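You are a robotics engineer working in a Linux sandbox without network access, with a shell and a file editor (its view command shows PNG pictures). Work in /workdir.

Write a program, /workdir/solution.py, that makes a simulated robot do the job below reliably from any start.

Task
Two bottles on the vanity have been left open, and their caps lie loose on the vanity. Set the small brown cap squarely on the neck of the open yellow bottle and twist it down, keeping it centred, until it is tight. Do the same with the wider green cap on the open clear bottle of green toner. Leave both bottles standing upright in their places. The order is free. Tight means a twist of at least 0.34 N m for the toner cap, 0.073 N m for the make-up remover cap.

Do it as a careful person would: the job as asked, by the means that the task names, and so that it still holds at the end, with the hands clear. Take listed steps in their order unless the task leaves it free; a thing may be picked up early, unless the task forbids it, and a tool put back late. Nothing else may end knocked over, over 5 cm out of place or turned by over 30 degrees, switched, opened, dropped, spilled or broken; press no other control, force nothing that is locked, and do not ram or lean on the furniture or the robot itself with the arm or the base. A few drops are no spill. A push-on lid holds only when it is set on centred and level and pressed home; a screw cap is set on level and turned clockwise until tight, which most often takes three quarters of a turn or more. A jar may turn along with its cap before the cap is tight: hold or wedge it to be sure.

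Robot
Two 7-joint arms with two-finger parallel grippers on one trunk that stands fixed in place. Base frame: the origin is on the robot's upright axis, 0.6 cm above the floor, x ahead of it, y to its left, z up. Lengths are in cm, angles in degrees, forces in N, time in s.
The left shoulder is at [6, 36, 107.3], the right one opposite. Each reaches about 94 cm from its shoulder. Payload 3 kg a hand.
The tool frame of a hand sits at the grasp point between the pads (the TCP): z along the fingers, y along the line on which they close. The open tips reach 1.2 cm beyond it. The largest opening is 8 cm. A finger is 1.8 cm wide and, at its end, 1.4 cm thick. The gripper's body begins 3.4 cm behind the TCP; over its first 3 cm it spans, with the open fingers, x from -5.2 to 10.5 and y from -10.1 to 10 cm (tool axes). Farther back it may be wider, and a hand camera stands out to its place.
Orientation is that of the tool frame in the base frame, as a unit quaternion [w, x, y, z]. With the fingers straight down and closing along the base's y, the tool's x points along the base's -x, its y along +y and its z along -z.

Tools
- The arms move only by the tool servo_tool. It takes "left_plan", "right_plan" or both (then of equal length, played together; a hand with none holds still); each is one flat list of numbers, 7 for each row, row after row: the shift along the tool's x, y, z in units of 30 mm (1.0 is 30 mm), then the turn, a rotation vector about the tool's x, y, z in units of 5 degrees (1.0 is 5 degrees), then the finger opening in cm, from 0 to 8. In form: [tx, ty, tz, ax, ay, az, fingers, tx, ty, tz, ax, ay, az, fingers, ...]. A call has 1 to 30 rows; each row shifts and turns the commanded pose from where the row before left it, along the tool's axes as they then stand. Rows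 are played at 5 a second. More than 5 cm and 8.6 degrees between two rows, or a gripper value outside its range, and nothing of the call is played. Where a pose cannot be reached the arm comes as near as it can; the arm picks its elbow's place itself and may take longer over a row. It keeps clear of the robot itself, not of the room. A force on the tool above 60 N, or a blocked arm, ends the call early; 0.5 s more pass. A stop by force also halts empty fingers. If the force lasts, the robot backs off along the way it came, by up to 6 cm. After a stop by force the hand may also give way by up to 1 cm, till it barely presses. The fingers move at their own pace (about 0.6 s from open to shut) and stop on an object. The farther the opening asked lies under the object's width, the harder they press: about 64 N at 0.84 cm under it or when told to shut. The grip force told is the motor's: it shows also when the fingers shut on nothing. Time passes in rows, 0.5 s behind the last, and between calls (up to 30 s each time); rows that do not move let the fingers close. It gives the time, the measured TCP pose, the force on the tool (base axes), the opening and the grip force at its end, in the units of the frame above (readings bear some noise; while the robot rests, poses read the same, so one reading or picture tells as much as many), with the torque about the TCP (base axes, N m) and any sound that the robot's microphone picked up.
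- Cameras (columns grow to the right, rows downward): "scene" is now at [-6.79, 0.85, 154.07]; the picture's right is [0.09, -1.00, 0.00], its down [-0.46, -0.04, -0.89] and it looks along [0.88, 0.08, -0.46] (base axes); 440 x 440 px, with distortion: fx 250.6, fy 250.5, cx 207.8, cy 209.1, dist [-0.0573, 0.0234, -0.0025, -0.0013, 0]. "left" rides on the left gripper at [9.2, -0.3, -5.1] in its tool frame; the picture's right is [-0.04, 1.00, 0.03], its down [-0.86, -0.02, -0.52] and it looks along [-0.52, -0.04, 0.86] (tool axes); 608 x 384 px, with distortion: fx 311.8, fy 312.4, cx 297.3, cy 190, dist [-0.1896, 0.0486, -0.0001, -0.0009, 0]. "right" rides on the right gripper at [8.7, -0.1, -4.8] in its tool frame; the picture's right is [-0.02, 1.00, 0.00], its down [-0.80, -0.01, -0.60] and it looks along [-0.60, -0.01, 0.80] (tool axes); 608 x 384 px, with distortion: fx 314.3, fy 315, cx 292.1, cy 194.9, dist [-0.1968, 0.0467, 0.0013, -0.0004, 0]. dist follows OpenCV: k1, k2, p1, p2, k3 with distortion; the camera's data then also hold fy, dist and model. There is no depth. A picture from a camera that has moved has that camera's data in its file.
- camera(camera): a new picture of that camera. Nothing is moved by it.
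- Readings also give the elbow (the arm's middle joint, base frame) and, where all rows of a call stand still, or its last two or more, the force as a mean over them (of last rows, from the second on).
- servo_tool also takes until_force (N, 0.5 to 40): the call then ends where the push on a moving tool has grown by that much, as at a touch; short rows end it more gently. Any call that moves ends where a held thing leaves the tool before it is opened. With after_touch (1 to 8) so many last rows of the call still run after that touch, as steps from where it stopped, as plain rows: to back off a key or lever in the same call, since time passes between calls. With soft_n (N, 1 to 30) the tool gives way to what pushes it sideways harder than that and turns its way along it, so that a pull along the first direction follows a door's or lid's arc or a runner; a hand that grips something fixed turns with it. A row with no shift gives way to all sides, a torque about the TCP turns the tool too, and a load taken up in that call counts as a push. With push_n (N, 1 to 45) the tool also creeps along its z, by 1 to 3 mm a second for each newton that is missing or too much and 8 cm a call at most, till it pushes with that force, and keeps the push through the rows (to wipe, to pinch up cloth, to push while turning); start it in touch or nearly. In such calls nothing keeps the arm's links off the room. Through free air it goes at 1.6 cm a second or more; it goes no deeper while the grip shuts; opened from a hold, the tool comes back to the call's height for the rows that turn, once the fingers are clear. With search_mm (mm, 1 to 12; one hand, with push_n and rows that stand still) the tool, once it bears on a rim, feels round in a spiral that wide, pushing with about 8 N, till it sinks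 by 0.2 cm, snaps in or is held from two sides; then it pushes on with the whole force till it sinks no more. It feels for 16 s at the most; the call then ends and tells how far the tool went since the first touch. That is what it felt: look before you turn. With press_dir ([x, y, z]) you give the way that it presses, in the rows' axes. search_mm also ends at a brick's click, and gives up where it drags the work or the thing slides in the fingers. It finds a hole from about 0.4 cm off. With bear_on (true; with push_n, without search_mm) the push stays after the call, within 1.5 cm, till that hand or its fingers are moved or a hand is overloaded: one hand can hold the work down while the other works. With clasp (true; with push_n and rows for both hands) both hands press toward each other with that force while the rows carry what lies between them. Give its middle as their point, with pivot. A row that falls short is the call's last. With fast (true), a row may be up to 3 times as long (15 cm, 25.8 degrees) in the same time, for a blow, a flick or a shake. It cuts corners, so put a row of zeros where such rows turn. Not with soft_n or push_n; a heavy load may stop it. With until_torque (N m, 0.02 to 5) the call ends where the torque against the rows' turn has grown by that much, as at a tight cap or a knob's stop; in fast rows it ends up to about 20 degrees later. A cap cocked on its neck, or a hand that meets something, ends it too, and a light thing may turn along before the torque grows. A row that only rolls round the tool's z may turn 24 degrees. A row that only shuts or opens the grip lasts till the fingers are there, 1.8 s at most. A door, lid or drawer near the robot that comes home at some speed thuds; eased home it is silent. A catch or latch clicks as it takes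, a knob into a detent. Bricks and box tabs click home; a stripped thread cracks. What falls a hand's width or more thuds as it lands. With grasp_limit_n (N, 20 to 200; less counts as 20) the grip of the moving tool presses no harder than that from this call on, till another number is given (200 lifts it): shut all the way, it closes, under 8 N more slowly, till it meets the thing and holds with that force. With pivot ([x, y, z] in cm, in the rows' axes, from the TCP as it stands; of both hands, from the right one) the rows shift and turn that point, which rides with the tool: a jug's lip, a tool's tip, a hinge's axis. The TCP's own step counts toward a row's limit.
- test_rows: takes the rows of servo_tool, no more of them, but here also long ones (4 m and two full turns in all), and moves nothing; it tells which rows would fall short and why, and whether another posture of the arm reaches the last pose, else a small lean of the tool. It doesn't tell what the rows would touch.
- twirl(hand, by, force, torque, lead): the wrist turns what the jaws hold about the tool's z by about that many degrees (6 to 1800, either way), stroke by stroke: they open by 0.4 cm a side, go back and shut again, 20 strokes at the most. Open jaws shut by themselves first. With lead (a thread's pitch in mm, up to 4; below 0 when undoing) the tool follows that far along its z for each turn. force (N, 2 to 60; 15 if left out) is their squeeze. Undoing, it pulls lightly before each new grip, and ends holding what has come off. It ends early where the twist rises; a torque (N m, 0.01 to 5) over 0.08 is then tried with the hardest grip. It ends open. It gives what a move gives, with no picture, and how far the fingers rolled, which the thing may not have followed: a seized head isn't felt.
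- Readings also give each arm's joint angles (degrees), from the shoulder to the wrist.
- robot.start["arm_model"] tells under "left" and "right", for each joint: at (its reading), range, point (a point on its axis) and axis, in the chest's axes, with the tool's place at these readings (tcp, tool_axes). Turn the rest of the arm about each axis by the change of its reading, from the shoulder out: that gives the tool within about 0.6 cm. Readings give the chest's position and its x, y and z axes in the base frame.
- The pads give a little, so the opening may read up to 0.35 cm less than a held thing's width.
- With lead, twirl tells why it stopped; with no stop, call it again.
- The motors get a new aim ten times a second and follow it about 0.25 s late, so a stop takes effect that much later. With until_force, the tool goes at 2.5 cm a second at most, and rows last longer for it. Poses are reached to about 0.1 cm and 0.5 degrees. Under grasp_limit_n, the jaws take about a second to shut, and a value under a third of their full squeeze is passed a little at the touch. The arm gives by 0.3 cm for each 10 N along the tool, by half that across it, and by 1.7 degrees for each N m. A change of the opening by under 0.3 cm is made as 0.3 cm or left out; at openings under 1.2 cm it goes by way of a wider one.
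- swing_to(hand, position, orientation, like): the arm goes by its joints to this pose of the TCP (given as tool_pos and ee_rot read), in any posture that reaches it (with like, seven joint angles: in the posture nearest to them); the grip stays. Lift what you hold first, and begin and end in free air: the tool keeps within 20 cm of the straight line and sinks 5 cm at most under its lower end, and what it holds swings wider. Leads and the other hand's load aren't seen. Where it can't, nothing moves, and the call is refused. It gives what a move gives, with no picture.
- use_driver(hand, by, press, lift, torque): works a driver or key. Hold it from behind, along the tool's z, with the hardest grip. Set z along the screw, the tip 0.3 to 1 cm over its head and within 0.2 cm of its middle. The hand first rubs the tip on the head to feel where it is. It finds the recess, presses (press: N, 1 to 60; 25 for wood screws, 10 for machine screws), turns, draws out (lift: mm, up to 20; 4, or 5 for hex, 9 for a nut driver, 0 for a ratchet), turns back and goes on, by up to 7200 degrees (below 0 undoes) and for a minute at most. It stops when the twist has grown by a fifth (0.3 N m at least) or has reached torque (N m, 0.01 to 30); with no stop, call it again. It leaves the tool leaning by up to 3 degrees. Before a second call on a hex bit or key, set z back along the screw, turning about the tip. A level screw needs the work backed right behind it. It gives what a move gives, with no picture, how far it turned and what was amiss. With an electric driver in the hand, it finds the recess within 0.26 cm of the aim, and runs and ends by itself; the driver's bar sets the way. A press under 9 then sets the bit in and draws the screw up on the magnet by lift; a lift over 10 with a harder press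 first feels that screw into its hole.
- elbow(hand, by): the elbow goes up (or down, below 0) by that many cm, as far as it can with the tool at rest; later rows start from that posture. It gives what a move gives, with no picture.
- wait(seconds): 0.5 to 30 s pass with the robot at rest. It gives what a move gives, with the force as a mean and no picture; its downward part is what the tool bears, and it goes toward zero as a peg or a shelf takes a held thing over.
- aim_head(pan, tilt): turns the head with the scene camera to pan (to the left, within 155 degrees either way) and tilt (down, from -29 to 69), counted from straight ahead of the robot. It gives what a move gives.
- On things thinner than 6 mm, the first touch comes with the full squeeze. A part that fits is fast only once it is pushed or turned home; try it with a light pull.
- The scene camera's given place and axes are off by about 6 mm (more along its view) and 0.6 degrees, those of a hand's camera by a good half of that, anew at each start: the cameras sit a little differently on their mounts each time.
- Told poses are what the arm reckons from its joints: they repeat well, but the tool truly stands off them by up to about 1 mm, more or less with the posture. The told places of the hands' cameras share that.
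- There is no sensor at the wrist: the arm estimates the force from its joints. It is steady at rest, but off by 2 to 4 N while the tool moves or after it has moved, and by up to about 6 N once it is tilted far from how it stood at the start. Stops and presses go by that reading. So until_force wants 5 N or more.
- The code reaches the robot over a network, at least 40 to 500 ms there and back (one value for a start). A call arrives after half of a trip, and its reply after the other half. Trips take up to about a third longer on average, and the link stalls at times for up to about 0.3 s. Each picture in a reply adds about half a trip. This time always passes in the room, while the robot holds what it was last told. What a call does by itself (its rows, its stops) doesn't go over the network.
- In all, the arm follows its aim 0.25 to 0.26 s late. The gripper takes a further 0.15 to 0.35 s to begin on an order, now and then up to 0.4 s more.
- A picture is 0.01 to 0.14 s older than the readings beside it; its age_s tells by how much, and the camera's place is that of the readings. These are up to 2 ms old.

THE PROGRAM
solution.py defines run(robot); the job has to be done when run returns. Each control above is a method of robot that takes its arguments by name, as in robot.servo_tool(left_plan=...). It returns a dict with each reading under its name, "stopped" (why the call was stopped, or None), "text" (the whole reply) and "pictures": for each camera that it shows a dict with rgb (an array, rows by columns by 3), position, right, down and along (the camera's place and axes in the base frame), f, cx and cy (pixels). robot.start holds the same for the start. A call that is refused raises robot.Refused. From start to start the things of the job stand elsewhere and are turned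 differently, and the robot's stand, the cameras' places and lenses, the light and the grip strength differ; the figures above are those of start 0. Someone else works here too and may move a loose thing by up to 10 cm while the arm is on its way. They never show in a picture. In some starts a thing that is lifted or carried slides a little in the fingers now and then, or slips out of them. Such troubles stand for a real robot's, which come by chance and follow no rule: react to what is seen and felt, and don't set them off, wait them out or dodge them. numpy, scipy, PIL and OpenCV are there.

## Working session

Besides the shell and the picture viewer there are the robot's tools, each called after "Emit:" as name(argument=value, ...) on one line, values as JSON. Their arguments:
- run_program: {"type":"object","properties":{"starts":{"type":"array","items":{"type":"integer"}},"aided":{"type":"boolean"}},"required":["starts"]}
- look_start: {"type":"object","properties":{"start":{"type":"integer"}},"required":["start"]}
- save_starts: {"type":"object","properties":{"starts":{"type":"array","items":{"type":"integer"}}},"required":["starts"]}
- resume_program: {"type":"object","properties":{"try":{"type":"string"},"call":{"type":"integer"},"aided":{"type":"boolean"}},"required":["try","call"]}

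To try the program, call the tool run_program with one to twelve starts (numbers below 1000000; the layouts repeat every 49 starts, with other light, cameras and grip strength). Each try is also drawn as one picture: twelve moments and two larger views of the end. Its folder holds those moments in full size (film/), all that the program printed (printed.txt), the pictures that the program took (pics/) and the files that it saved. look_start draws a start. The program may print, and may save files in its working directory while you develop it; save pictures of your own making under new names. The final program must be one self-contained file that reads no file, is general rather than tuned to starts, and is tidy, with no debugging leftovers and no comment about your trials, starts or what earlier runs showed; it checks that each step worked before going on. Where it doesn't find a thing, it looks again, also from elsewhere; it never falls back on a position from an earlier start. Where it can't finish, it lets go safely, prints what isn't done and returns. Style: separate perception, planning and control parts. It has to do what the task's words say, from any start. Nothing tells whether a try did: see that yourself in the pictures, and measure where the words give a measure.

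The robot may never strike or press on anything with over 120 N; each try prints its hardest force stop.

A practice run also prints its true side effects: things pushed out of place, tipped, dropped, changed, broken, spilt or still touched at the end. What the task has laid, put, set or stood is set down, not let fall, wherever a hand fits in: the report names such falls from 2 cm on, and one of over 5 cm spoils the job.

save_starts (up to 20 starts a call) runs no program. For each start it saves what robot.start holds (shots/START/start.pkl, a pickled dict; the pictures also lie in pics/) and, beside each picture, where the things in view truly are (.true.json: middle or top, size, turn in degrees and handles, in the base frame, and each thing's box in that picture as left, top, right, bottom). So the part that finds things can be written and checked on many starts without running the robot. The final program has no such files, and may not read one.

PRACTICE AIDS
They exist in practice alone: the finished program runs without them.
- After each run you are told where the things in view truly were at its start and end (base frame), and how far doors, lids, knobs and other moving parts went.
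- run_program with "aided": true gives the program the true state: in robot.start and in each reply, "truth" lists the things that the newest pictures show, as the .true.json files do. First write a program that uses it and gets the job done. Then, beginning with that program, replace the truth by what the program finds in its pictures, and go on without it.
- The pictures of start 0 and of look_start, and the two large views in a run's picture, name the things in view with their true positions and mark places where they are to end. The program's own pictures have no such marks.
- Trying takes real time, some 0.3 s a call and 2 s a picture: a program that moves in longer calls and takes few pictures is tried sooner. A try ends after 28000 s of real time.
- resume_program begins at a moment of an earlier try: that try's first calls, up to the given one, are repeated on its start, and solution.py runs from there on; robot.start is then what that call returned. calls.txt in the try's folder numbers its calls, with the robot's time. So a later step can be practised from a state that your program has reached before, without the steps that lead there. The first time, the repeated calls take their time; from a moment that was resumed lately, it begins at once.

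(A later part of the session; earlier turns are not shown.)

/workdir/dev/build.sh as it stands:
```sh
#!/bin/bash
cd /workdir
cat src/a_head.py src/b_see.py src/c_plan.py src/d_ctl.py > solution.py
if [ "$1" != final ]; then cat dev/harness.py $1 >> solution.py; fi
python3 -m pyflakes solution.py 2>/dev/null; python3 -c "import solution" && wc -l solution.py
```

Emit:
resume_program(try="045_start9818", call=41)

```text
start 9818: the program ran to its end; ended at 150 s after 52 calls; force stops 0; side effects: the hand isn't clear of toner/cap; picture: runs/046_start9818/film.png
truly, at the start (base frame, cm): make-up remover bottle middle [85.9, 4.8, 93.9], turned -146.0 degrees; toner bottle middle [77.3, 8.8, 94.7], turned 47.0 degrees; make-up remover cap middle [67.7, -12.8, 87.6], turned -92.0 degrees; mascara middle [96.4, -13.7, 120.5], turned -92.0 degrees; lipstick cap middle [96.0, -11.7, 119.7], turned -122.0 degrees; toner cap middle [61.8, -0.5, 87.6], turned -93.0 degrees; eye pencil middle [74.5, -7.3, 86.8], turned -10.0 degrees; lipstick cap middle [96.5, -9.6, 119.7], turned -122.0 degrees; lipstick cap middle [96.3, -7.5, 119.7], turned -122.0 degrees; tweezers arm middle [72.5, -2.8, 86.8], turned to -0.0 degrees (shut 0.0, open 5.0); tweezers middle [72.3, -2.4, 86.8], turned -156.0 degrees; tail comb middle [79.6, -14.8, 86.5], turned 177.0 degrees; false lashes box middle [96.0, -9.9, 105.8], turned -92.0 degrees; lip gloss middle [98.6, -13.7, 110.5], turned -2.0 degrees; powder brush middle [80.8, -10.5, 87.8], turned 4.0 degrees; mascara middle [98.7, -11.4, 110.4], turned -2.0 degrees
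truly, at the end (base frame, cm): make-up remover bottle middle [85.9, 4.8, 93.9], turned -146.0 degrees; toner bottle middle [77.3, 8.8, 94.7], turned 47.0 degrees; toner cap middle [62.1, -2.5, 87.6], turned 45.0 degrees; tweezers middle [72.3, -2.4, 86.8], turned -156.0 degrees; tweezers arm middle [72.5, -2.8, 86.8], turned to -0.0 degrees (shut 0.0, open 5.0); make-up remover cap middle [67.7, -12.8, 87.6], turned -92.0 degrees; tweezers middle [73.4, 0.9, 86.8], turned -158.0 degrees; tweezers arm middle [73.5, 0.5, 86.8], turned to -0.0 degrees (shut 0.0, open 5.0); eye pencil middle [74.5, -7.3, 86.8], turned -10.0 degrees; lip pencil middle [83.0, -3.6, 86.8], turned 180.0 degrees; eye pencil middle [83.5, -2.3, 86.7], turned -178.0 degrees; powder brush middle [80.8, -10.5, 87.8], turned 4.0 degrees; lip brush middle [84.0, -0.7, 86.7], turned 2.0 degrees; eyeshadow brush middle [84.3, -5.3, 86.8], turned -4.0 degrees; tail comb middle [79.6, -14.8, 86.5], turned 177.0 degrees; woven vinyl mat middle [87.5, -3.3, 86.2], turned -92.0 degrees
truly, parts that move: tweezers arm turns from 0 (shut) to 5 (open) degrees: -0 at the start, -0 to -0 on the way, -0 at the end; tweezers arm turns from 0 (shut) to 5 (open) degrees: -0 at the start, -0 to -0 on the way, -0 at the end; tweezers arm turns from 0 (shut) to 5 (open) degrees: -0 at the start, -0 to -0 on the way, -0 at the end; blush compact lid turns from 0 (shut) to 125 (open) degrees: -0 at the start, -0 to -0 on the way, -0 at the end; organiser small upper drawer slides from 0 (shut) to 109 (open) mm: 0.3 at the start, 0.3 to 0.3 on the way, 0.3 at the end
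closed 7.0 [-0.5 -0.3 -0.4] 3.88
== plain
down 0.72 [ 0.2 -0.7  2.3] 3.88
closed 3.45 [ 0.1 -0.6  2.3] 3.88
== plain
down 0.71 [0.1 0.  1.3] 3.88
closed 3.44 [ 0.  -1.4  1.6] 3.88
== roll
down 0.72 [ 0.6 -0.1  2. ] 3.88
rolled 0.74 [ 1.  -0.8  6. ] 4.16
closed 3.54 [ 0.5 -1.   1.1] 3.88
== roll
down 0.74 [0.  0.  0.9] 3.86
rolled 0.72 [ 2.  -1.4  3.8] 4.18
closed 3.5 [-0.8 -1.2  1.4] 3.86
== rock
down 0.72 [-0.3 -0.2  0.4] 3.86
rocked 0.73 [ 1.4 -0.9  4.8] 4.06
closed 3.56 [-0.8 -1.2  1.3] 3.86
== rock
down 0.71 [ 0.1 -1.6  1.4] 3.86
rocked 0.7 [0.5 0.8 4.2] 4.16
closed 3.61 [ 0.6 -0.4  0.8] 0.0
```

```bash
cd /workdir; dev/build.sh final; md5sum solution.py
```

```text
1282 solution.py
858a1f9733005e23b97c312821cd2314  solution.py
```

```bash
cd /workdir && md5sum solution.py dev/final_v4.py && wc -l solution.py src/*.py && cat dev/build.sh && ls dev
```

```text
858a1f9733005e23b97c312821cd2314  solution.py
858a1f9733005e23b97c312821cd2314  dev/final_v4.py
  1282 solution.py
   177 src/a_head.py
   336 src/b_see.py
   268 src/c_plan.py
   501 src/d_ctl.py
  2564 total
#!/bin/bash
cd /workdir
cat src/a_head.py src/b_see.py src/c_plan.py src/d_ctl.py > solution.py
if [ "$1" != final ]; then cat dev/harness.py $1 >> solution.py; fi
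python3 -m pyflakes solution.py 2>/dev/null; python3 -c "import solution" && wc -l solution.py
a.png
b.png
base.py
build.sh
cache_meas.py
cache_survey.py
cam.py
data.py
e1.py
e2.py
e3.py
ed.py
final_v1.py
final_v2.py
final_v3.py
final_v4.py
harness.py
kin.py
lg.py
m2.py
m_left.png
m_right.png
m_scene.png
margins.py
mont.py
moved.py
ms
proto.py
replay.py
see.py
sheet.py
slips.py
stuck.py
sum.py
sv
sv.py
t1.py
t10.py
t11.py
t12.py
t13.py
t14.py
t15.py
t16.py
t2.py
t3.py
t4.py
t41.py
t42.py
t5.py
t6.py
t7.py
t8.py
t9.py
tr.py
x_a.py
x_b.py
x_c.py
x_d.py
x_e.py
x_f.py
x_floor.py
x_g.py
x_h.py
yaw.py
```

```bash
cd /workdir && cat src/d_ctl.py
```

```text
# ======================================================================================
# Control
# ======================================================================================

ATTEMPTS = 4
CAP_SQUEEZE = 25
THREADING_SQUEEZE = 20      # while a cap finds its thread
TIGHTENING_SQUEEZE = 40     # so that the pads do not slide round a cap before it is tight
BOTTLE_SQUEEZE = 50


class Hand:
    """One arm with its gripper and camera."""

    def __init__(self, robot, side, vision):
        self.robot, self.side, self.vision = robot, side, vision
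        self.reading = robot.start
        self.opening = 8.0

    @property
    def pose(self):
        w, x, y, z = self.reading[f"{self.side}_ee_rot"]
        return Pose(np.array(self.reading[f"{self.side}_tool_pos"]), Rotation.from_quat([x, y, z, w]).as_matrix())

    @property
    def gap(self):
        return self.reading[f"{self.side}_finger_gap"]

    def holds(self, shape):
        return self.opening == 0 and -0.45 < self.gap - 2 * shape.radius < 0.25

    def pause(self):
        self.reading = self.robot.wait(seconds=0.5)

    def look(self):
        self.pause()
        return self.vision.view(self.side, self.robot.camera(camera=self.side)["pictures"][self.side])

    def play(self, rows, **options):
        """Plays rows of shift and turn, in the tool's axes. Returns why it stopped early, or None."""
        plan = np.column_stack([np.array(rows) / [3, 3, 3, 5, 5, 5], np.full(len(rows), self.opening)])
        for chunk in np.array_split(plan, -(-len(plan) // 30)):
            self.reading = self.robot.servo_tool(**{f"{self.side}_plan": chunk.ravel().tolist()}, **options)
            if self.reading["stopped"]:
                break
        return self.reading["stopped"]

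    def move(self, goal, step=2.5, **options):
        """Goes straight toward a pose, step cm a row. Returns why it stopped early, or None."""
        now = self.pose
        shift, turn = goal.position - now.position, now.turn_to(goal)
        count = int(max(np.linalg.norm(shift) / step, np.linalg.norm(turn) / 7.0)) + 1
        rows = [np.append(shift @ now.toward(goal, i / count).axes, turn) / count for i in range(count)]
        return self.play(rows, **options)

    def go(self, goal, step=2.5, within=1.5):
        """A move that has to arrive."""
        stopped = self.move(goal, step)
        if stopped or np.linalg.norm(self.pose.position - goal.position) > within:
            raise Trouble(f"the {self.side} hand did not arrive ({stopped or 'out of reach'})")

    def settle(self, goal, within=0.05):
        """Goes to a pose and trims what is left of the error."""
        for _ in range(ATTEMPTS):
            self.go(goal, step=0.7)
            self.pause()
            if flat_distance(self.pose.position, goal.position) < within:
                break

    def rise(self, z):
        if self.pose.position[2] < z - 0.5:
            self.go(self.pose.at_height(z), step=1.5, within=4.0)

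    def travel(self, goal, z, within=5.0):
        """Goes up to the height z, across and down to the goal."""
        self.rise(z)
        self.go(goal.at_height(max(z, goal.position[2])), within=within)
        if goal.position[2] < z:
            self.go(goal, step=1.5)

    def swing(self, goal, like):
        x, y, z, w = Rotation.from_matrix(goal.axes).as_quat().tolist()
        self.reading = self.robot.swing_to(hand=self.side, position=goal.position.tolist(),
                                           orientation=[w, x, y, z], like=like)

    def touch_down(self, expected):
        """Lowers what the hand holds till it bears on something, about expected cm further down.

        A touch that comes early is tried again, since the force reading wanders in motion.
        """
        floor = self.pose.shifted(-expected * UP)
        for _ in range(ATTEMPTS):
            before = self.pose.position[2]
            stopped = self.move(floor.shifted(-1.0 * UP), step=0.14, until_force=6)
            height = self.pose.position[2]
            if not stopped or height < floor.position[2] + 0.4 or before - height < 0.2:
                break

    def press(self, force, **options):
        return self.play(np.zeros((5, 6)), push_n=force, **options)

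    def open(self, opening):
        self.opening = opening
        self.play(np.zeros((1, 6)))

    def close(self, force):
        self.opening = 0
        self.play(np.zeros((1, 6)), grasp_limit_n=force)

    def force_at(self, opening):
        self.open(opening)
        self.pause()
        return np.array(self.reading[f"{self.side}_wrist_force"])

    def clings(self, shape):
        """Whether a fixed thing hangs on one of the open fingers, so that the force changes with their opening."""
        narrow, wide = self.force_at(2 * shape.radius + 0.6), self.force_at(2 * shape.radius + 1.6)
        return np.linalg.norm(wide - narrow) > 1.5

    def roll_off(self, shape):
        """Works the pads off a tight cap by rolling them on round it, barely touching."""
        opening = self.opening
        self.open(2 * shape.radius + 0.1)
        self.play([[0, 0, 0, 0, 0, 2.0]] * 15)
        self.open(opening)

    def twirl(self, by, squeeze, torque):
        """One stroke along a thread; it ends open. Returns how far it turned and whether the twist stopped it."""
        self.reading = self.robot.twirl(hand=self.side, by=by, force=squeeze, torque=torque, lead=10 * PITCH)
        self.opening = self.gap
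        stopped = self.reading["stopped"]
        if stopped and "twist" not in stopped:
            raise Trouble(f"the twisting was cut short ({stopped})")
        return abs(self.reading["fingers rolled"]), bool(stopped)


class Job:
    """The sequence of the work. Only one hand moves at a time."""

    def __init__(self, robot):
        self.setbacks = (Trouble, robot.Refused)
        self.vision = Vision()
        self.left, self.right = Hand(robot, "left", self.vision), Hand(robot, "right", self.vision)
        lens = (robot.start["pictures"]["left"]["position"] - self.left.pose.position) @ self.left.pose.axes
        self.world = World(camera_reach=lens[0] + 2.2)
        self.homes = {}             # by name: where each bottle was first taken from
        self.tight = set()          # names of the bottles whose caps are tight
        self.swerve = 0.0           # by which the left hand's heading avoids other things
        self.cap_origin = None      # where the cap in the right hand stood, and the hand's pose there

    # ---- the whole job

    def run(self):
        if self.attempt(self.survey):
            tasks = [task for task in TASKS if task.bottle.name in self.world.things]
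            tasks.sort(key=lambda task: self.world.bench.from_base(self.locate(task.bottle).foot)[0])
            for task in tasks:
                self.attempt(self.close_bottle, task, times=ATTEMPTS + 1)
                self.attempt(self.put_cap_down, task)
                if task is not tasks[-1]:
                    self.attempt(self.park, task, times=2)
            for task in reversed(tasks):
                self.attempt(self.return_home, task, times=2)
            self.attempt(self.clear_hands, times=2)
        self.report()

    def attempt(self, step, *arguments, times=1):
        for _ in range(times):
            try:
                step(*arguments)
                return True
            except self.setbacks as setback:
                print(f"{step.__name__.replace('_', ' ')}: {setback}")
                if isinstance(setback, DeadEnd):
                    break
        return False

    def report(self):
        undone = []
        for task in TASKS:
            name = task.bottle.name
            bottle = self.world.things.get(name)
            if name not in self.tight:
                undone.append(f"the {task.cap.name} is not tight on the {name}")
            if not bottle:
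                undone.append(f"the {name} is not seen standing")
            elif name in self.homes and flat_distance(bottle.foot, self.homes[name]) > 1.5:
                undone.append(f"the {name} is not back in its place")
        print("Not done: " + "; ".join(undone) if undone else "Both caps are tight and both bottles are back.")

    # ---- looking

    def look_from(self, place, heading, dip):
        self.right.travel(self.world.pose(place, heading, dip), self.world.height(OVER_BOTTLES), within=10.0)
        return self.right.look()

    def survey(self):
        """Finds the counter's height, the mat, the bottles and the caps."""
        self.left.go(Pose(np.array([45.0, 35.0, 122.0]), attitude(0)))
        self.left.swing(LEFT_REST, LEFT_POSTURE)
        views = []
        for position, heading, dip in FIRST_LOOKS:
            self.right.go(Pose(np.array(position, float), attitude(heading, dip)), within=10.0)
            views.append(self.right.look())
            self.world.bench = self.vision.find_bench(views) if len(views) >= 3 else None
            if self.world.bench:
                break
        else:
            raise DeadEnd("the vanity with its mat was not found")
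        views += [self.look_from(*look) for look in SURVEY_LOOKS]
        found = [self.vision.find(shape, views, self.world.counter_grid(), witnesses=3) for shape in SHAPES]
        for thing in self.vision.calibrate([thing for thing in found if thing], views):
            self.world.note(thing)
        levelled = self.world.bench.levelled(self.world.others())
        self.world.bench = self.vision.find_mat(views, levelled.origin) or levelled
        for shape in SHAPES:
            self.attempt(self.locate, shape)
        self.world.clutter = self.vision.find_clutter(views, self.world.bench, self.world.others())

    def locate(self, shape):
        """A thing as last seen. A lost one is looked for all round, in the end with the left hand away."""
        if shape.name in self.world.things:
            return self.world.things[shape.name]
        for _ in range(2):
            views = []
            for look in SEARCH_LOOKS:
                views.append(self.look_from(*look))
                thing = len(views) > 1 and self.vision.find(shape, views[-4:], self.world.counter_grid(), witnesses=2)
                if thing:
                    return self.world.note(thing)
            self.clear_hands()
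        raise DeadEnd(f"the {shape.name} was not found")

    def find_anew(self, shape):
        self.world.forget(shape)
        self.clear_hands()
        self.locate(shape)

    # ---- the left hand and the bottles

    def bottle_grip(self, task, foot):
        return self.world.bottle_grip(task, foot, self.swerve)

    def sees_bottle(self, task):
        """Measures the bottle before the left hand. It counts as lost if it isn't standing there."""
        bottle = self.locate(task.bottle)
        seen = self.vision.measure(bottle, [self.left.look(), self.right.look()], (0.3, 0.3, 0.1))
        if seen:
            self.world.note(seen)
        else:
            self.left.go(self.left.pose.backed_off(3.0), step=1.0)
            self.find_anew(bottle.shape)
        return bool(seen)

    def take_bottle(self, task):
        """Grips a bottle where it stands, unless it is held already."""
        for _ in range(ATTEMPTS + 1):
            foot = self.locate(task.bottle).foot
            if self.left.holds(task.bottle) and flat_distance(self.left.pose.position, foot) < 1.5:
                self.homes.setdefault(task.bottle.name, foot)
                return
            self.release_bottle()
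            if not self.faces_bottle(task) or not self.sees_bottle(task):
                continue
            self.left.go(self.bottle_grip(task, self.locate(task.bottle).foot).backed_off(4.0), step=1.0)
            if not self.sees_bottle(task):
                continue
            grip = self.bottle_grip(task, self.locate(task.bottle).foot)
            if self.left.move(grip, step=0.5, until_force=9):
                self.left.go(grip.backed_off(STAND_OFF), step=1.0)
                continue
            self.left.settle(grip, within=0.1)
            self.left.close(BOTTLE_SQUEEZE)
        raise Trouble(f"the {task.bottle.name} could not be gripped")

    def faces_bottle(self, task):
        """Brings the left hand before the bottle. It counts as lost if the hand comes down on something."""
        bottle = self.locate(task.bottle)
        self.rest_right_hand()
        self.swerve = self.world.swerve(task, bottle.foot, self.world.others(task.bottle))
        if self.swerve is None:
            raise DeadEnd(f"there is no room to grip the {task.bottle.name}")
        self.left.opening = BOTTLE_OPENING
        stand = self.bottle_grip(task, bottle.foot).backed_off(STAND_OFF).shifted(0.3 * UP)
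        if flat_distance(self.left.pose.position, stand.position) > 3:
            high = self.world.height(LEFT_OVER_BOTTLES)
            self.left.travel(stand.at_height(high), high)
            if self.left.move(stand, step=1.0, until_force=15):
                self.find_anew(bottle.shape)
                return False
        return True

    def release_bottle(self):
        if self.left.opening == 0:
            self.rest_right_hand()
            self.left.open(BOTTLE_OPENING)
            self.left.go(self.left.pose.backed_off(STAND_OFF).shifted(0.3 * UP), step=0.8)

    def bring(self, task, goal):
        """Stands a bottle at the goal, taking a fresh grip whenever it has slid in the fingers."""
        for _ in range(3 * ATTEMPTS):
            if flat_distance(self.locate(task.bottle).foot, goal) < 1.0:
                return
            self.rest_right_hand()
            self.take_bottle(task)
            try:
                self.carry(task, goal)
            finally:
                self.set_down(task)
            self.sees_bottle(task)
        raise DeadEnd(f"the {task.bottle.name} could not be brought to its spot")

    def carry(self, task, goal):
        """Carries the held bottle toward the goal, for as long as it sits firmly and meets nothing."""
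        gap = self.left.gap
        for foot in self.world.route(self.locate(task.bottle), goal):
            if self.left.move(self.bottle_grip(task, foot), step=0.5, until_force=7) or self.left.gap < gap - 0.12:
                self.left.move(self.left.pose.shifted(self.world.off_edge(self.left.pose.position)), step=0.5)
                return

    def set_down(self, task):
        foot = self.world.bench.surface(self.left.pose.position)
        self.left.touch_down(self.left.pose.position[2] - foot[2] - task.waist)
        self.world.note(Thing(self.locate(task.bottle).shape, foot))
        self.release_bottle()

    def park(self, task):
        self.bring(task, self.world.parking_spot(task))

    def return_home(self, task):
        if task.bottle.name in self.homes:
            self.bring(task, self.homes[task.bottle.name])

    def clear_hands(self):
        self.rest_right_hand()
        self.release_bottle()
        self.left.travel(LEFT_REST, self.world.height(LEFT_OVER_BOTTLES))

    # ---- the right hand and the caps

    def close_bottle(self, task):
        if task.bottle.name in self.tight:
            return
        self.put_cap_down(task)
        self.locate(task.cap)
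        self.locate(task.bottle)
        spot = self.world.work_spot(task)
        for cap in self.world.loose_caps():
            if self.world.hinders(cap, task, spot):
                self.shift_cap(cap, task, spot)
        self.bring(task, spot)
        self.take_bottle(task)
        mouth = self.measure_mouth(task)
        self.pick_cap(task.cap)
        self.seat_cap(task, mouth)
        self.tighten(task, mouth)

    def measure_mouth(self, task):
        """The middle of the held bottle's mouth, from three sides. The fingers hide much of the rest."""
        by_mouth = replace(task.bottle, telltale=len(task.bottle.parts) - 1)
        bottle, views = Thing(by_mouth, self.locate(task.bottle).foot), []
        mouth = self.vision.top(bottle)
        self.right.opening = cap_opening(task.cap)
        self.right.travel(Pose(mouth + 7.0 * UP, attitude(25)), self.world.height(OVER_BOTTLES))
        views.append(self.right.look())
        for heading, above in ((85, 5.5), (TWIST_HEADING, 4.5)):
            self.right.go(Pose(mouth + above * UP, attitude(heading)))
            views.append(self.right.look())
        bottle = self.vision.measure(bottle, views, (0.3, 0.3, 0.15), lean=1.0)
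        if not bottle or bottle.tilt > 3:
            self.release_bottle()
            raise Trouble(f"the {task.bottle.name} is not seen upright in the left hand")
        return self.vision.top(bottle)

    def cap_grip(self, cap, dips):
        return self.world.cap_grip(cap, self.world.obstacles(cap.shape, self.left.pose), dips)

    def pick_cap(self, shape, dips=(90,)):
        """Comes down on a cap, measuring it on the way, and grips it."""
        cap = self.locate(shape)
        grip = self.cap_grip(cap, dips)
        if not grip:
            raise Trouble(f"there is no clear way to the {shape.name}")
        self.right.opening = cap_opening(shape)
        self.right.travel(grip.shifted(16 * UP), self.world.height(OVER_BOTTLES))
        self.world.forget(shape)
        for above in (7.0, 2.5):
            seen = self.vision.measure(cap, [self.right.look()], (0.2, 0.2, 0.05), learn=False)
            if not seen:
                raise Trouble(f"the {shape.name} is no longer where it was seen")
            cap, grip = seen, grip.shifted(seen.foot - cap.foot)
            self.right.go(grip.shifted(above * UP), step=1.5)
        if self.right.move(grip, step=0.4, until_force=8) and self.right.pose.position[2] > grip.position[2] + 0.3:
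            raise Trouble(f"the fingers met something beside the {shape.name}")
        self.right.settle(grip)
        self.right.close(CAP_SQUEEZE)
        self.cap_origin = cap, grip
        if not self.right.holds(shape):
            raise Trouble(f"the {shape.name} is not between the fingers")

    def shift_cap(self, cap, task, spot):
        """Stands a cap where it leaves room for the bottle at the spot and can be fetched from above."""
        dips = (90, 75)
        if not self.cap_grip(cap, dips):
            self.return_home(task)
            self.clear_hands()
        balls = self.world.obstacles(cap.shape, self.left.pose)
        placed, release = self.world.cap_place(cap, task, spot, balls)
        self.pick_cap(cap.shape, dips)
        lift = self.world.hop(cap.shape, self.right.pose, release, balls)
        self.right.go(self.right.pose.shifted(lift * UP), step=0.8)
        self.right.go(release.shifted(lift * UP), step=1.0)
        self.lower_cap(placed, release)

    def lower_cap(self, cap, release):
        if self.right.pose.position[2] > release.position[2] + 3.0:
            self.right.go(release.shifted(2.8 * UP), step=1.5)
        self.right.touch_down(self.right.pose.position[2] - release.position[2])
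        self.right.open(cap_opening(cap.shape))
        self.right.go(release.shifted(7.0 * UP), step=1.0)
        seen = self.vision.measure(cap, [self.right.look()], (0.3, 0.3, 0.05), learn=False)
        if not seen:
            raise Trouble(f"the {cap.shape.name} is not seen where it was put down")
        self.world.note(seen)

    def put_cap_down(self, task):
        """Empties the right hand after a setback."""
        self.right.pause()
        if self.right.holds(task.cap):
            cap, grip = self.cap_origin
            self.right.travel(grip.shifted(OVER_CAPS * UP), self.world.height(OVER_BOTTLES - 2))
            self.lower_cap(cap, grip)
        elif self.right.opening == 0:
            self.right.open(cap_opening(task.cap))

    def rim_offset(self, shape):
        """From the TCP to the middle of the held cap's rim, as the hand's camera sees it."""
        view, pose = self.right.look(), self.right.pose
        if not self.right.holds(shape):
            raise Trouble(f"the {shape.name} has slipped out")
        cap = self.vision.held_cap(Thing(shape, pose.position - GRIP_HEIGHT * UP), view)
        if not cap:
            raise Trouble(f"the {shape.name} cannot be made out between the fingers")
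        return pose.axes @ ((cap.foot - pose.position) @ pose.axes * [1, 0, 1])

    def seat_cap(self, task, mouth):
        """Brings the gripped cap over the neck, lowers it and checks that it has sunk onto the thread."""
        over = Pose(mouth, attitude(TWIST_HEADING))
        self.right.travel(over.shifted((GRIP_HEIGHT + 2.8) * UP), self.world.height(OVER_BOTTLES - 3.5))
        offset = self.rim_offset(task.cap)
        self.right.settle(over.shifted(0.5 * UP - offset))
        self.right.touch_down(0.5 + task.seat)
        self.right.press(6)
        if mouth[2] - (self.right.pose.position + offset)[2] < task.seat - 0.5:
            self.right.press(8, search_mm=4)
        rim = self.rim_offset(task.cap) + self.right.pose.position
        if mouth[2] - rim[2] < task.seat - 0.5 or flat_distance(rim, mouth) > 0.7:
            raise Trouble(f"the {task.cap.name} did not sink over the neck")
        self.right.open(cap_opening(task.cap))

    def tug(self, task):
        """Tries with a light pull whether the cap has caught its thread."""
        grip = self.right.pose
        self.right.close(CAP_SQUEEZE)
        if not self.right.holds(task.cap):
            raise Trouble(f"the {task.cap.name} is not on the neck")
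        self.right.move(grip.shifted(1.5 * UP), step=0.1, until_force=6)
        if self.right.pose.position[2] > grip.position[2] + 1.0:
            raise Trouble(f"the {task.cap.name} has not caught its thread")
        self.right.go(grip, step=0.2)
        self.world.note(replace(self.locate(task.bottle), shape=task.capped))

    def tighten(self, task, mouth):
        """Twists the seated cap stroke by stroke till it is tight and the fingers are free of it."""
        turned, caught, stopped = 0.0, False, False
        for _ in range(MOST_STROKES):
            self.right.settle(twist_grip(task, mouth, turned), within=0.08)
            if not caught and (stopped or turned > CATCH_TURN):
                self.tug(task)
                caught = True
            squeeze = TIGHTENING_SQUEEZE if caught else THREADING_SQUEEZE
            rolled, stopped = self.right.twirl(STROKE, squeeze, task.torque)
            turned += rolled
            if not (caught and stopped):
                continue
            if not self.right.clings(task.cap):
                self.tight.add(task.bottle.name)
                print(f"The {task.cap.name} stopped against {task.torque} N m after {turned:.0f} degrees.")
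                return
            print(f"The {task.cap.name} clings to a finger.")
            self.right.roll_off(task.cap)
        raise DeadEnd(f"the {task.cap.name} could not be left tight")

    def rest_right_hand(self):
        rest = self.world.pose(*RIGHT_REST)
        if np.linalg.norm(self.right.pose.position - rest.position) > 1.0:
            self.right.travel(rest, self.world.height(OVER_BOTTLES))


def run(robot):
    Job(robot).run()
```

```bash
cd /workdir && cat src/a_head.py && cat dev/harness.py dev/x_h.py
```

```text
"""Screws the loose caps onto the toner bottle and the make-up remover bottle.

The bottles stand too far back to be capped from above, so the left hand brings each one to
the bare strip of counter before the mat and holds it there, while the right hand sets the cap
on and twists it tight. The left hand then returns the bottle to its place.

Lengths are in cm, angles in degrees, forces in N; all poses are in the robot's base frame.
"""
from dataclasses import dataclass, field, replace
from itertools import product

import cv2
import numpy as np
from scipy.ndimage import binary_opening, map_coordinates
from scipy.spatial.transform import Rotation

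UP = np.array([0.0, 0.0, 1.0])
MAT_HALF_WIDTH = 14.0
MAT_THICKNESS = 0.25


class Trouble(Exception):
    """A step did not work."""


class DeadEnd(Trouble):
    """A step did not work, and trying it again would not help."""


# ======================================================================================
# Geometry and the things of the job
# ======================================================================================

def unit(v):
    return v / np.maximum(np.linalg.norm(v, axis=-1, keepdims=True), 1e-9)


def ramp(x, low, high):
    return np.clip((x - low) / (high - low), 0.0, 1.0)


def direction(heading):
    return np.array([np.cos(np.radians(heading)), np.sin(np.radians(heading)), 0.0])


def at_height(point, z):
    return np.array([point[0], point[1], z])


def flat_distance(a, b):
    return np.linalg.norm((a - b)[..., :2], axis=-1)


def attitude(heading, dip=90.0):
    """Tool axes with the fingers dipping below the level toward a heading, the camera below them."""
    turn = Rotation.from_euler("ZY", [heading, dip - 90.0], degrees=True)
    return turn.as_matrix() @ np.diag([-1.0, 1.0, -1.0])


def grid(low, high, step):
    """Points that fill a box, indexed along its three sides."""
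    ticks = [np.linspace(a, b, int(round((b - a) / step)) + 1) for a, b in zip(low, high)]
    return np.stack(np.meshgrid(*ticks, indexing="ij"), axis=-1)


@dataclass(frozen=True)
class Part:
    """A convex, evenly coloured body of revolution, given as (height, radius) pairs."""
    colour: str
    profile: tuple
    blur: float = 1.0       # how uncertain its outline is, against that of an opaque part
    speck: float = 0.0      # narrower patches of its colour are something else, like the mat's dots


@dataclass(frozen=True)
class Shape:
    name: str
    radius: float
    height: float
    parts: tuple            # the most conspicuous part comes first, an open bottle's mouth last
    telltale: int           # the part whose outline identifies the shape ...
    proof: float            # ... and the share of that outline that has to be seen


YELLOW_BODY = Part("yellow", ((0.0, 2.03), (0.3, 2.17), (10.0, 2.17), (10.8, 2.14), (12.1, 1.9), (13.5, 1.18)))
YELLOW_NECK = Part("yellow", ((13.6, 0.82), (14.45, 0.82), (15.15, 0.66)))
YELLOW_MOUTH = Part("grey", ((15.2, 0.61),))
TONER_LIQUID = Part("green", ((0.25, 1.93), (5.7, 1.93)), blur=5.0)
TONER_RING = Part("green line", ((13.63, 1.95), (13.87, 1.98)))
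TONER_RING_AND_CAP = Part("green line", ((13.63, 1.95), (17.0, 1.99), (17.2, 1.8)))
GREEN_SHELL = Part("green", ((0.0, 1.99), (2.8, 1.99), (3.0, 1.8)))
BROWN_SHELL = Part("brown", ((0.0, 1.23), (2.28, 1.23), (2.4, 1.12)), speck=0.7)

GREEN_CAP = Shape("green cap", 2.0, 3.0, (GREEN_SHELL,), 0, 0.72)
BROWN_CAP = Shape("brown cap", 1.25, 2.4, (BROWN_SHELL,), 0, 0.62)
REMOVER = Shape("yellow bottle", 2.2, 15.2, (YELLOW_BODY, YELLOW_NECK, YELLOW_MOUTH), 0, 0.5)
TONER = Shape("toner bottle", 2.15, 16.8, (TONER_LIQUID, TONER_RING), 1, 0.4)
CAPPED_REMOVER = replace(REMOVER, height=16.4, parts=(YELLOW_BODY,))
CAPPED_TONER = replace(TONER, height=17.3, parts=(TONER_LIQUID, TONER_RING_AND_CAP))
SHAPES = (GREEN_CAP, REMOVER, TONER, BROWN_CAP)


@dataclass(frozen=True)
class Task:
    bottle: Shape
    cap: Shape
    capped: Shape
    waist: float            # height at which the bottle is gripped, just under its shoulder
    seat: float             # how far the cap sinks over the mouth before the thread bears it
    torque: float           # N m; well over what counts as tight, since the reading is coarse


TASKS = (Task(TONER, GREEN_CAP, CAPPED_TONER, waist=11.4, seat=2.3, torque=0.55),
         Task(REMOVER, BROWN_CAP, CAPPED_REMOVER, waist=10.0, seat=1.0, torque=0.25))


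@dataclass(frozen=True)
class Thing:
    """A shape in the room: the middle of its underside, and the level part of its axis."""
    shape: Shape
    foot: np.ndarray
    lean: np.ndarray = field(default_factory=lambda: np.zeros(2))

    @property
    def axes(self):
        return Rotation.from_rotvec([-self.lean[1], self.lean[0], 0.0]).as_matrix()

    @property
    def tilt(self):
        return np.degrees(np.linalg.norm(self.lean))

    def point(self, height):
        return self.foot + self.axes[:, 2] * height


@dataclass(frozen=True)
class Bench:
    """The vanity's frame: from the middle of the mat's front edge inward, to the left and up."""
    origin: np.ndarray
    yaw: float

    @property
    def axes(self):
        return np.array([direction(self.yaw), direction(self.yaw + 90), UP])

    def to_base(self, points):
        return self.origin + np.asarray(points, float) @ self.axes

    def from_base(self, points):
        return (points - self.origin) @ self.axes.T

    def surface(self, points):
        """The points of the counter or the mat that lie under the given ones."""
        local = self.from_base(points)
        local[..., 2] = MAT_THICKNESS * ((local[..., 0] > 0) & (abs(local[..., 1]) < MAT_HALF_WIDTH))
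        return self.to_base(local)

    def levelled(self, things):
        """The same frame at the height that things standing on it show."""
        rises = [thing.foot[2] - self.surface(thing.foot)[2] for thing in things]
        return replace(self, origin=self.origin + np.median(rises or [0.0]) * UP)


def as_balls(points, radius):
    """Obstacles are kept as balls: rows of centre and radius."""
    return np.column_stack([points, np.full(len(points), radius)])


def thing_balls(things):
    balls = [np.zeros((0, 4))]
    for thing in things:
        r = thing.shape.radius
        heights = np.linspace(0.4 * r, thing.shape.height - 0.6 * r, 12)
        balls.append(as_balls(thing.point(heights[:, None]), r))
    return np.concatenate(balls)




# ---------------- development harness
import pickle as _pk, sys as _sys, time as _time, traceback as _tb
np.set_printoptions(suppress=True, precision=2, linewidth=200)
_TN={'toner bottle':'toner bottle','yellow bottle':'make-up remover bottle','green cap':'toner cap','brown cap':'make-up remover cap'}
_T={}; _LOG=[]; _OUT=[]
def _say(*a): _OUT.append(' '.join(str(x) for x in a))
def _where():
    n=[f.name for f in _tb.extract_stack() if f.name in Job.__dict__ and f.name not in('run','attempt')]
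    return '/'.join(n[-2:])
def _foot(name):
    t=_T.get(_TN[name])
    return None if t is None else np.array([*t['centre'][:2],t['centre'][2]])
class _Proxy:
    def __init__(s,r): s._r=r; s.start=r.start; s.Refused=r.Refused; s.n=0
    def __getattr__(s,k):
        f=getattr(s._r,k)
        def call(**kw):
            r=f(**kw); s.n+=1
            _LOG.append((k,kw,{a:({c:{x:y for x,y in p.items() if x!='rgb'} for c,p in b.items()} if a=='pictures' else b) for a,b in r.items()}))
            if k=='camera':
                for t in r.get('truth') or []:
                    if t['name'] in _TN.values():
                        o=_T.get(t['name']); _T[t['name']]=t
                        if o is None or np.linalg.norm(np.subtract(o['centre'],t['centre']))>.15 or abs(o['tilt']-t['tilt'])>1 or abs(o['yaw']-t['yaw'])>3: _say('     TRUE',t['name'],t['centre'],t['yaw'],t['tilt'])
            elif k!='wait':
                h=kw.get('hand') or ('left' if 'left_plan' in kw else 'right')
                o={a:b for a,b in kw.items() if a in('until_force','push_n','search_mm','grasp_limit_n','by')}
                ex={a:b for a,b in r.items() if b and not a.startswith(('left','right','chest','head','stop')) and a not in('text','t','truth','pictures','stopped')}
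                _say(s.n,r['t'],_where(),h[0].upper(),np.array(r[h+'_tool_pos']),'F',np.array(r[h+'_wrist_force']),'g',r[h+'_finger_gap'],o or '',ex or '',('STOP '+r['stopped'].split(': ')[-1][:60]) if r['stopped'] else '')
            return r
        return call
def _spy():
    fit=Vision._fit
    def f(self,things,views,*a,**k):
        out,sup=fit(self,things,views,*a,**k); self._sup=sup; return out,sup
    Vision._fit=f
    def wrap(name):
        g=getattr(Vision,name)
        def w(self,*a,**k):
            r=g(self,*a,**k)
            for t in (r if isinstance(r,list) else [r]):
                if isinstance(t,Thing):
                    c=_foot(t.shape.name); hh=[x for x in SHAPES if x.name==t.shape.name][0].height
                    _say('     SEE',name,t.shape.name,t.foot,'tilt %.1f'%t.tilt,'err',None if c is None else t.point(hh/2)-c,'sup',self._sup[0] if name=='measure' else '')
                else: _say('     SEE',name,t,getattr(getattr(a[0],'shape',a[0]),'name',''),getattr(self,'_sup','') if t is None else '')
            return r
        setattr(Vision,name,w)
    for n in('find','measure','calibrate','find_bench'): wrap(n)
    rd=Vision.held_cap
    def held_cap(self,cap,view):
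        r=rd(self,cap,view); c=_foot(cap.shape.name); _say('     RIM',r and round((cap.foot-r.foot)[2],2),'true offset',None if c is None else c-cap.point(cap.shape.height/2),'seen',r and r.foot-cap.foot); return r
    Vision.held_cap=held_cap
_spy()
_print=print
def print(*a): _say('  PRINT',*a); _print(*a)
_run=run
def run(robot):
    import os; _say('FS',os.getcwd(),os.path.exists('/workdir/runs/014_start0/log.pkl')); fs=_OUT[-1]
    _T.clear(); _LOG.clear(); _OUT.clear()
    _LOG.append(('start',{},{a:({c:{x:y for x,y in p.items() if x!='rgb'} for c,p in b.items()} if a=='pictures' else b) for a,b in robot.start.items()}))
    _say(fs)
    try: _run(_Proxy(robot))
    finally:
        if not getattr(robot,'is_replay',False) is True:
            _pk.dump(_LOG,open('log.pkl','wb')); open('trace.txt','w').write('\n'.join(_OUT)+'\n')

# ---------------- experiment: getting a loose, clinging cap off the pad
ORDER=['plain','plain','roll','roll','rock','rock','hard']
def run(robot):
    R=Hand(robot,'right',Vision()); R.opening=R.gap
    release=R.pose.shifted(-7*UP)
    def show(tag): _print(tag,round(R.pose.position[2]-release.position[2],2),np.array(R.reading['right_wrist_force']),R.gap)
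    for m in ORDER+['end']:
        R.close(25); show('closed')
        if not R.holds(GREEN_CAP) or m=='end': break
        _print('==',m)
        R.go(release.shifted(1.5*UP),step=1.5); R.touch_down(1.5); show('down')
        if m=='hard': R.close(60)
        if m=='roll':
            R.open(4.1); R.play([[0,0,0,0,0,2.]]*15,push_n=6); show('rolled')
        if m=='rock':
            R.open(4.1); R.play([[0,0,0,0,2.,0]]*5+[[0,0,0,0,-2.,0]]*5,push_n=6); show('rocked')
        R.open(5.4); R.go(R.pose.shifted(3.5*UP),step=1.); R.go(release.shifted(3.5*UP),step=1.)
    R.open(5.4)
```

```bash
cd /workdir && cat src/c_plan.py; ls; ls tries 2>/dev/null | tail -20
```

```text
# ======================================================================================
# Planning
# ======================================================================================

RIGHT_SHOULDER = np.array([6.0, -36.0, 107.3])
RIGHT_REACH = 74.5          # from the shoulder to a point 21 cm behind the TCP
STRIP = -3.6                # where things are stood on the bare strip before the mat, in the bench's frame
LIFT = 0.5                  # a bottle is carried low, so that it can't fall far ...
CLIMB = 0.03                # ... on a slightly rising way, so that it isn't dragged if it has slid down
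OVER_CLUTTER = 2.6          # a lift that clears the things that lie flat
OVER_CAPS = 3.5             # a lift that clears everything but the bottles
OVER_BOTTLES = 25.0         # height over the counter at which the right hand clears all
LEFT_OVER_BOTTLES = 30.0    # the same for the left hand, whose camera hangs under it
STAND_OFF = 7.0             # from here the left hand looks at a bottle and goes straight in
BOTTLE_OPENING = 5.5
GRIP_HEIGHT = 1.45          # of the TCP over a cap's rim, so that the tips just clear the counter
TWIST_HEADING = 145.0       # strokes from here keep the right fingers beside the left hand
STROKE = 60.0
PITCH = 0.4                 # by which a cap sinks in a full turn
CATCH_TURN = 150.0          # by then a cap should have caught its thread ...
MOST_STROKES = 14           # ... and after so many strokes be tight

# Where the right hand looks from: (position, heading, dip), first in the base frame, then the bench's.
FIRST_LOOKS = (((55, 0, 122), 0, 90), ((60, -14, 122), 60, 90), ((50, 6, 121), -20, 80),
               ((48, -12, 124), 20, 80), ((58, -25, 124), 45, 80))
SURVEY_LOOKS = (((-5, 6, 28), -20, 90), ((-10, -11, 28), 40, 65), ((6, -11, 28), 100, 85))
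SEARCH_LOOKS = (((-1, -6, 27), 60, 90), ((0, -2, 27), 0, 90), *SURVEY_LOOKS,
                ((0, -18, 27), 20, 90), ((2, -2, 27), 140, 90), ((-3, 8, 27), 50, 80))
RIGHT_REST = ((-6, -36, 30), 70, 70)


@dataclass(frozen=True)
class Pose:
    position: np.ndarray
    axes: np.ndarray

    def shifted(self, offset):
        return Pose(self.position + offset, self.axes)

    def at_height(self, z):
        return Pose(at_height(self.position, z), self.axes)

    def backed_off(self, distance):
        """Level, against the way that the fingers point."""
        return self.shifted(-distance * unit(self.axes[:, 2] * [1, 1, 0]))

    def turn_to(self, other):
        """The rotation vector that leads to another pose, in this one's axes."""
        return Rotation.from_matrix(self.axes.T @ other.axes).as_rotvec(degrees=True)

    def toward(self, other, share):
        turn = Rotation.from_rotvec(share * self.turn_to(other), degrees=True).as_matrix()
        return Pose(self.position + share * (other.position - self.position), self.axes @ turn)


LEFT_REST = Pose(np.array([55.0, 34.0, 118.0]), attitude(-65, 10))
LEFT_POSTURE = [0, 0, 0, 130, 110, 70, -130]    # leaves the wrist room for all grips from the side


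def cap_opening(shape):
    return 2 * shape.radius + 1.4


def twist_grip(task, mouth, turned):
    """The grip on a cap that has been turned so far down its thread."""
    depth = task.seat + PITCH * min(turned, 270) / 360
    return Pose(mouth + (task.cap.height - 0.6 - depth) * UP, attitude(TWIST_HEADING))


def hand_boxes(opening):
    """Low and high corners of boxes round the tips, fingers, body, camera and wrist, in tool axes."""
    tip, knuckle = opening / 2 + 1.4, opening / 2 + 3.0
    return np.array([[[-0.9, -tip, -1.2], [0.9, tip, 1.2]],
                     [[-1.2, -knuckle, -3.4], [1.2, knuckle, -1.2]],
                     [[-3.2, -10.1, -11.0], [3.2, 10.1, -3.4]],
                     [[-5.2, -2.3, -9.0], [12.0, 2.3, -3.4]],
                     [[-6.0, -6.0, -26.0], [6.0, 6.0, -11.0]]])


def hand_balls(pose):
    local = np.concatenate([grid(low, high, 2.0).reshape(-1, 3) for low, high in hand_boxes(BOTTLE_OPENING)])
    return as_balls(pose.position + local @ pose.axes.T, 0.5)


def clearance(poses, opening, balls):
    """The least distance between the balls and a hand at any of the poses."""
    low, high = hand_boxes(opening).transpose(1, 0, 2)
    local = np.array([(balls[:, :3] - pose.position) @ pose.axes for pose in poses])[:, :, None]
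    distances = np.linalg.norm(local - np.clip(local, low, high), axis=-1).min(axis=2)
    return (distances - balls[:, 3]).min(initial=np.inf)


def way_up(pose):
    return [pose.shifted(rise * UP) for rise in (0, 1.5, 3, 6, 10, 14, 18)]


def way_in(grip):
    return [grip.backed_off(back) for back in np.linspace(0, STAND_OFF, 8)]


def track(corners):
    return np.concatenate([np.linspace(a, b, 30) for a, b in zip(corners, corners[1:])])


def right_reaches(pose):
    return np.linalg.norm(pose.position - 21.0 * pose.axes[:, 2] - RIGHT_SHOULDER) < RIGHT_REACH


class World:
    """What is known of the vanity and the things on it, and the plans that follow from that."""

    def __init__(self, camera_reach):
        self.bench = None
        self.camera_reach = camera_reach    # how far the left camera stands out from the fingers
        self.things = {}                    # by name: the bottles, and the caps while they lie loose
        self.clutter = np.zeros((0, 3))     # points of the counter that something else lies on

    def note(self, thing):
        self.things[thing.shape.name] = thing
        return thing

    def forget(self, shape):
        self.things.pop(shape.name, None)

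    def others(self, *shapes):
        return [thing for name, thing in self.things.items() if name not in [shape.name for shape in shapes]]

    def loose_caps(self):
        return self.others(*(task.bottle for task in TASKS))

    def obstacles(self, shape, left_pose):
        """What the right hand has to keep clear of when it handles a cap."""
        return np.concatenate([thing_balls(self.others(shape)), hand_balls(left_pose)])

    def height(self, above_counter):
        return self.bench.origin[2] + above_counter

    def pose(self, place, heading, dip):
        return Pose(self.bench.to_base(place), attitude(heading, dip))

    def counter_grid(self):
        return self.bench.surface(self.bench.to_base(grid([-9, -35, 0], [28, 30, 0], 0.5)))

    def bare(self, spots, radius):
        return flat_distance(self.clutter[:, None], np.atleast_2d(spots)).min(initial=np.inf) > radius

    # ---- bottles

    def bottle_grip(self, task, foot, swerve=0.0):
        """The left hand's grip from the side, dipped just enough for its camera to clear the counter.

        At the back of the mat it comes more from the front, to keep a finger off what stands behind.
        """
        heading = np.interp(self.bench.from_base(foot)[0], [11, 16], [-65, -55]) + swerve
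        dips = np.radians(np.arange(10, 40, 0.5))
        drops = self.camera_reach * np.cos(dips) - 6.6 * np.sin(dips)
        dip = np.degrees(dips[np.argmax(drops < task.waist - 0.8)])
        return Pose(foot + task.waist * UP, attitude(np.clip(heading, -90, -50), dip))

    def swerve(self, task, foot, things):
        """By how much the left hand's heading has to avoid the things. None if no heading does."""
        balls = thing_balls(things)
        return next((swerve for swerve in (0, -12, 10, -25)
                     if clearance(way_in(self.bottle_grip(task, foot, swerve)), BOTTLE_OPENING, balls) > 0.3), None)

    def free_spots(self, lefts, things, room):
        """The bare spots along the strip that have so much room, or else the roomiest one."""
        def merit(spot):
            return self.bare(spot, 2.8), min([room] + [flat_distance(thing.foot, spot) for thing in things])

        spots = [self.bench.to_base([STRIP, left, 0]) for left in lefts]
        return [spot for spot in spots if merit(spot) == max(map(merit, spots))]

    def work_spot(self, task):
        """Where a bottle is capped: within the right hand's reach and, if possible, clear of the caps."""
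        lefts = [left for left in range(11, -16, -1)
                 if flat_distance(self.bench.to_base([STRIP, left, 0]), RIGHT_SHOULDER) < RIGHT_REACH - 2]
        bottles = self.others(task.bottle, *(cap.shape for cap in self.loose_caps()))
        spots = self.free_spots(lefts or [-15], bottles, room=13.0)
        foot = self.things[task.bottle.name].foot
        spots.sort(key=lambda spot: min(flat_distance(spot, foot), 1.0))
        return next((spot for spot in spots if not any(self.hinders(cap, task, spot) for cap in self.loose_caps())),
                    spots[0])

    def parking_spot(self, task):
        """A spot at the right end of the strip, out of the way of the work on the other bottle."""
        return self.free_spots(range(-21, -29, -1), self.others(task.bottle), room=12.5)[0]

    def hurdle(self, shape, corners):
        """The lift with which a bottle, and the camera that trails it, clear what is on their way."""
        feet = track(corners)
        swept = np.concatenate([feet, feet - 6.5 * direction(-65)])
        lifts = [thing.shape.height + 1.2 for thing in self.others(shape)
                 if flat_distance(swept, thing.foot).min() < thing.shape.radius + 3.0]
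        return max(lifts + [LIFT if self.bare(feet, shape.radius + 0.5) else OVER_CLUTTER])

    def route(self, bottle, goal):
        """The places that a bottle's foot passes: sideways on the strip, in or out along the clearest lane."""
        ends = self.bench.from_base(np.array([bottle.foot, goal])).tolist()
        front, back = sorted(ends)
        ways = [self.bench.to_base([front, [front[0], lane, 0], [max(back[0] - 2, front[0]), lane, 0], back])
                for lane in back[1] + np.array([0, 1, 2, 3, 4, 6, -2, -4, -6])]
        way = min(ways, key=lambda way: (self.hurdle(bottle.shape, way), not self.bare(track(way[1:3]), 5.0)))
        if self.hurdle(bottle.shape, way) > bottle.shape.height / 2:
            raise Trouble(f"the other bottle is in the way of the {bottle.shape.name}")
        way = way if ends[0] == front else way[::-1]
        places, z = [], bottle.foot[2] + LIFT
        for a, b in zip(way, way[1:]):
            onto_mat = self.bench.from_base(a)[0] < 0 < self.bench.from_base(b)[0]
            z = max(z + onto_mat * (MAT_THICKNESS + 0.2), self.height(self.hurdle(bottle.shape, [a, b])))
            places += [at_height(a, z), at_height(b, z + CLIMB * flat_distance(a, b))]
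            z = places[-1][2]
        return [a for a, b in zip(places, places[1:]) if np.linalg.norm(b - a) > 0.3] + places[-1:]

    def off_edge(self, foot):
        """The shift toward the strip that keeps a bottle from standing half on the mat."""
        inward = self.bench.from_base(foot)[0]
        return (STRIP - inward) * (STRIP < inward < 1.5) * self.bench.axes[0]

    # ---- caps

    def cap_grip(self, cap, balls, dips=(90,), margin=0.5):
        """A grip from above that clears the balls and, if it can, the clutter too. Else None."""
        opening, clutter = cap_opening(cap.shape), as_balls(self.clutter + 0.7 * UP, 0.3)
        best, best_merit = None, -np.inf
        for dip, heading in product(dips, range(-20, 151, 10)):
            tips = cap.foot + grid(*hand_boxes(opening)[0], 1.8).reshape(-1, 3) @ attitude(heading).T
            step = self.bench.surface(tips)[:, 2].max() - self.bench.surface(cap.foot)[2]
            grip = Pose(cap.foot + (GRIP_HEIGHT + step) * UP, attitude(heading, dip))
            if not right_reaches(grip):
                continue
            room = clearance(way_up(grip), opening, balls)
            merit = (min(room, 3.0) + 2 * min(clearance([grip], opening, clutter), 1.0)
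                     - step - 0.003 * abs(heading - 90) - 0.3 * (90 - dip))
            if room > margin and merit > best_merit:
                best, best_merit = grip, merit
        return best

    def hinders(self, cap, task, spot):
        """Whether a cap is in the way of a bottle held at the spot or, if it is its own, can't be fetched then."""
        bottle, grip = Thing(task.bottle, spot), self.bottle_grip(task, spot)
        if flat_distance(cap.foot, spot) < cap.shape.radius + 3.5 or self.swerve(task, spot, [cap]) != 0:
            return True
        balls = np.concatenate([thing_balls([bottle] + self.others(task.bottle, cap.shape)), hand_balls(grip)])
        return cap.shape is task.cap and not self.cap_grip(cap, balls, margin=0.9)

    def cap_place(self, cap, task, spot, balls):
        """Where a cap can stand on the strip, nearby, without hindering, and the right hand's pose there."""
        feet = self.free_spots(range(-26, 9), self.others(cap.shape), room=5.5)
        for foot in sorted(feet, key=lambda foot: flat_distance(foot, cap.foot)):
            placed = Thing(cap.shape, foot)
            if flat_distance(foot, spot) > 10.5 and not self.hinders(placed, task, spot):
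                release = self.cap_grip(placed, balls)
                if release:
                    return placed, release
        raise DeadEnd(f"there is no free place for the {cap.shape.name}")

    def hop(self, shape, start, goal, balls):
        """The least lift with which the right hand gets a cap from one pose to another."""
        way = [start.toward(goal, share) for share in np.linspace(0, 1, 15)]
        things = self.others(shape)
        flat = all(self.bare(pose.position, shape.radius + 2)
                   and all(flat_distance(pose.position, thing.foot) > 5 for thing in things) for pose in way)
        lift = 1.0 if flat else OVER_CAPS
        room = clearance([pose.shifted(lift * UP) for pose in way], 2 * shape.radius, balls)
        return lift if room > 0.4 else OVER_BOTTLES


dev
pics
runs
shots
solution.py
src
start0
```

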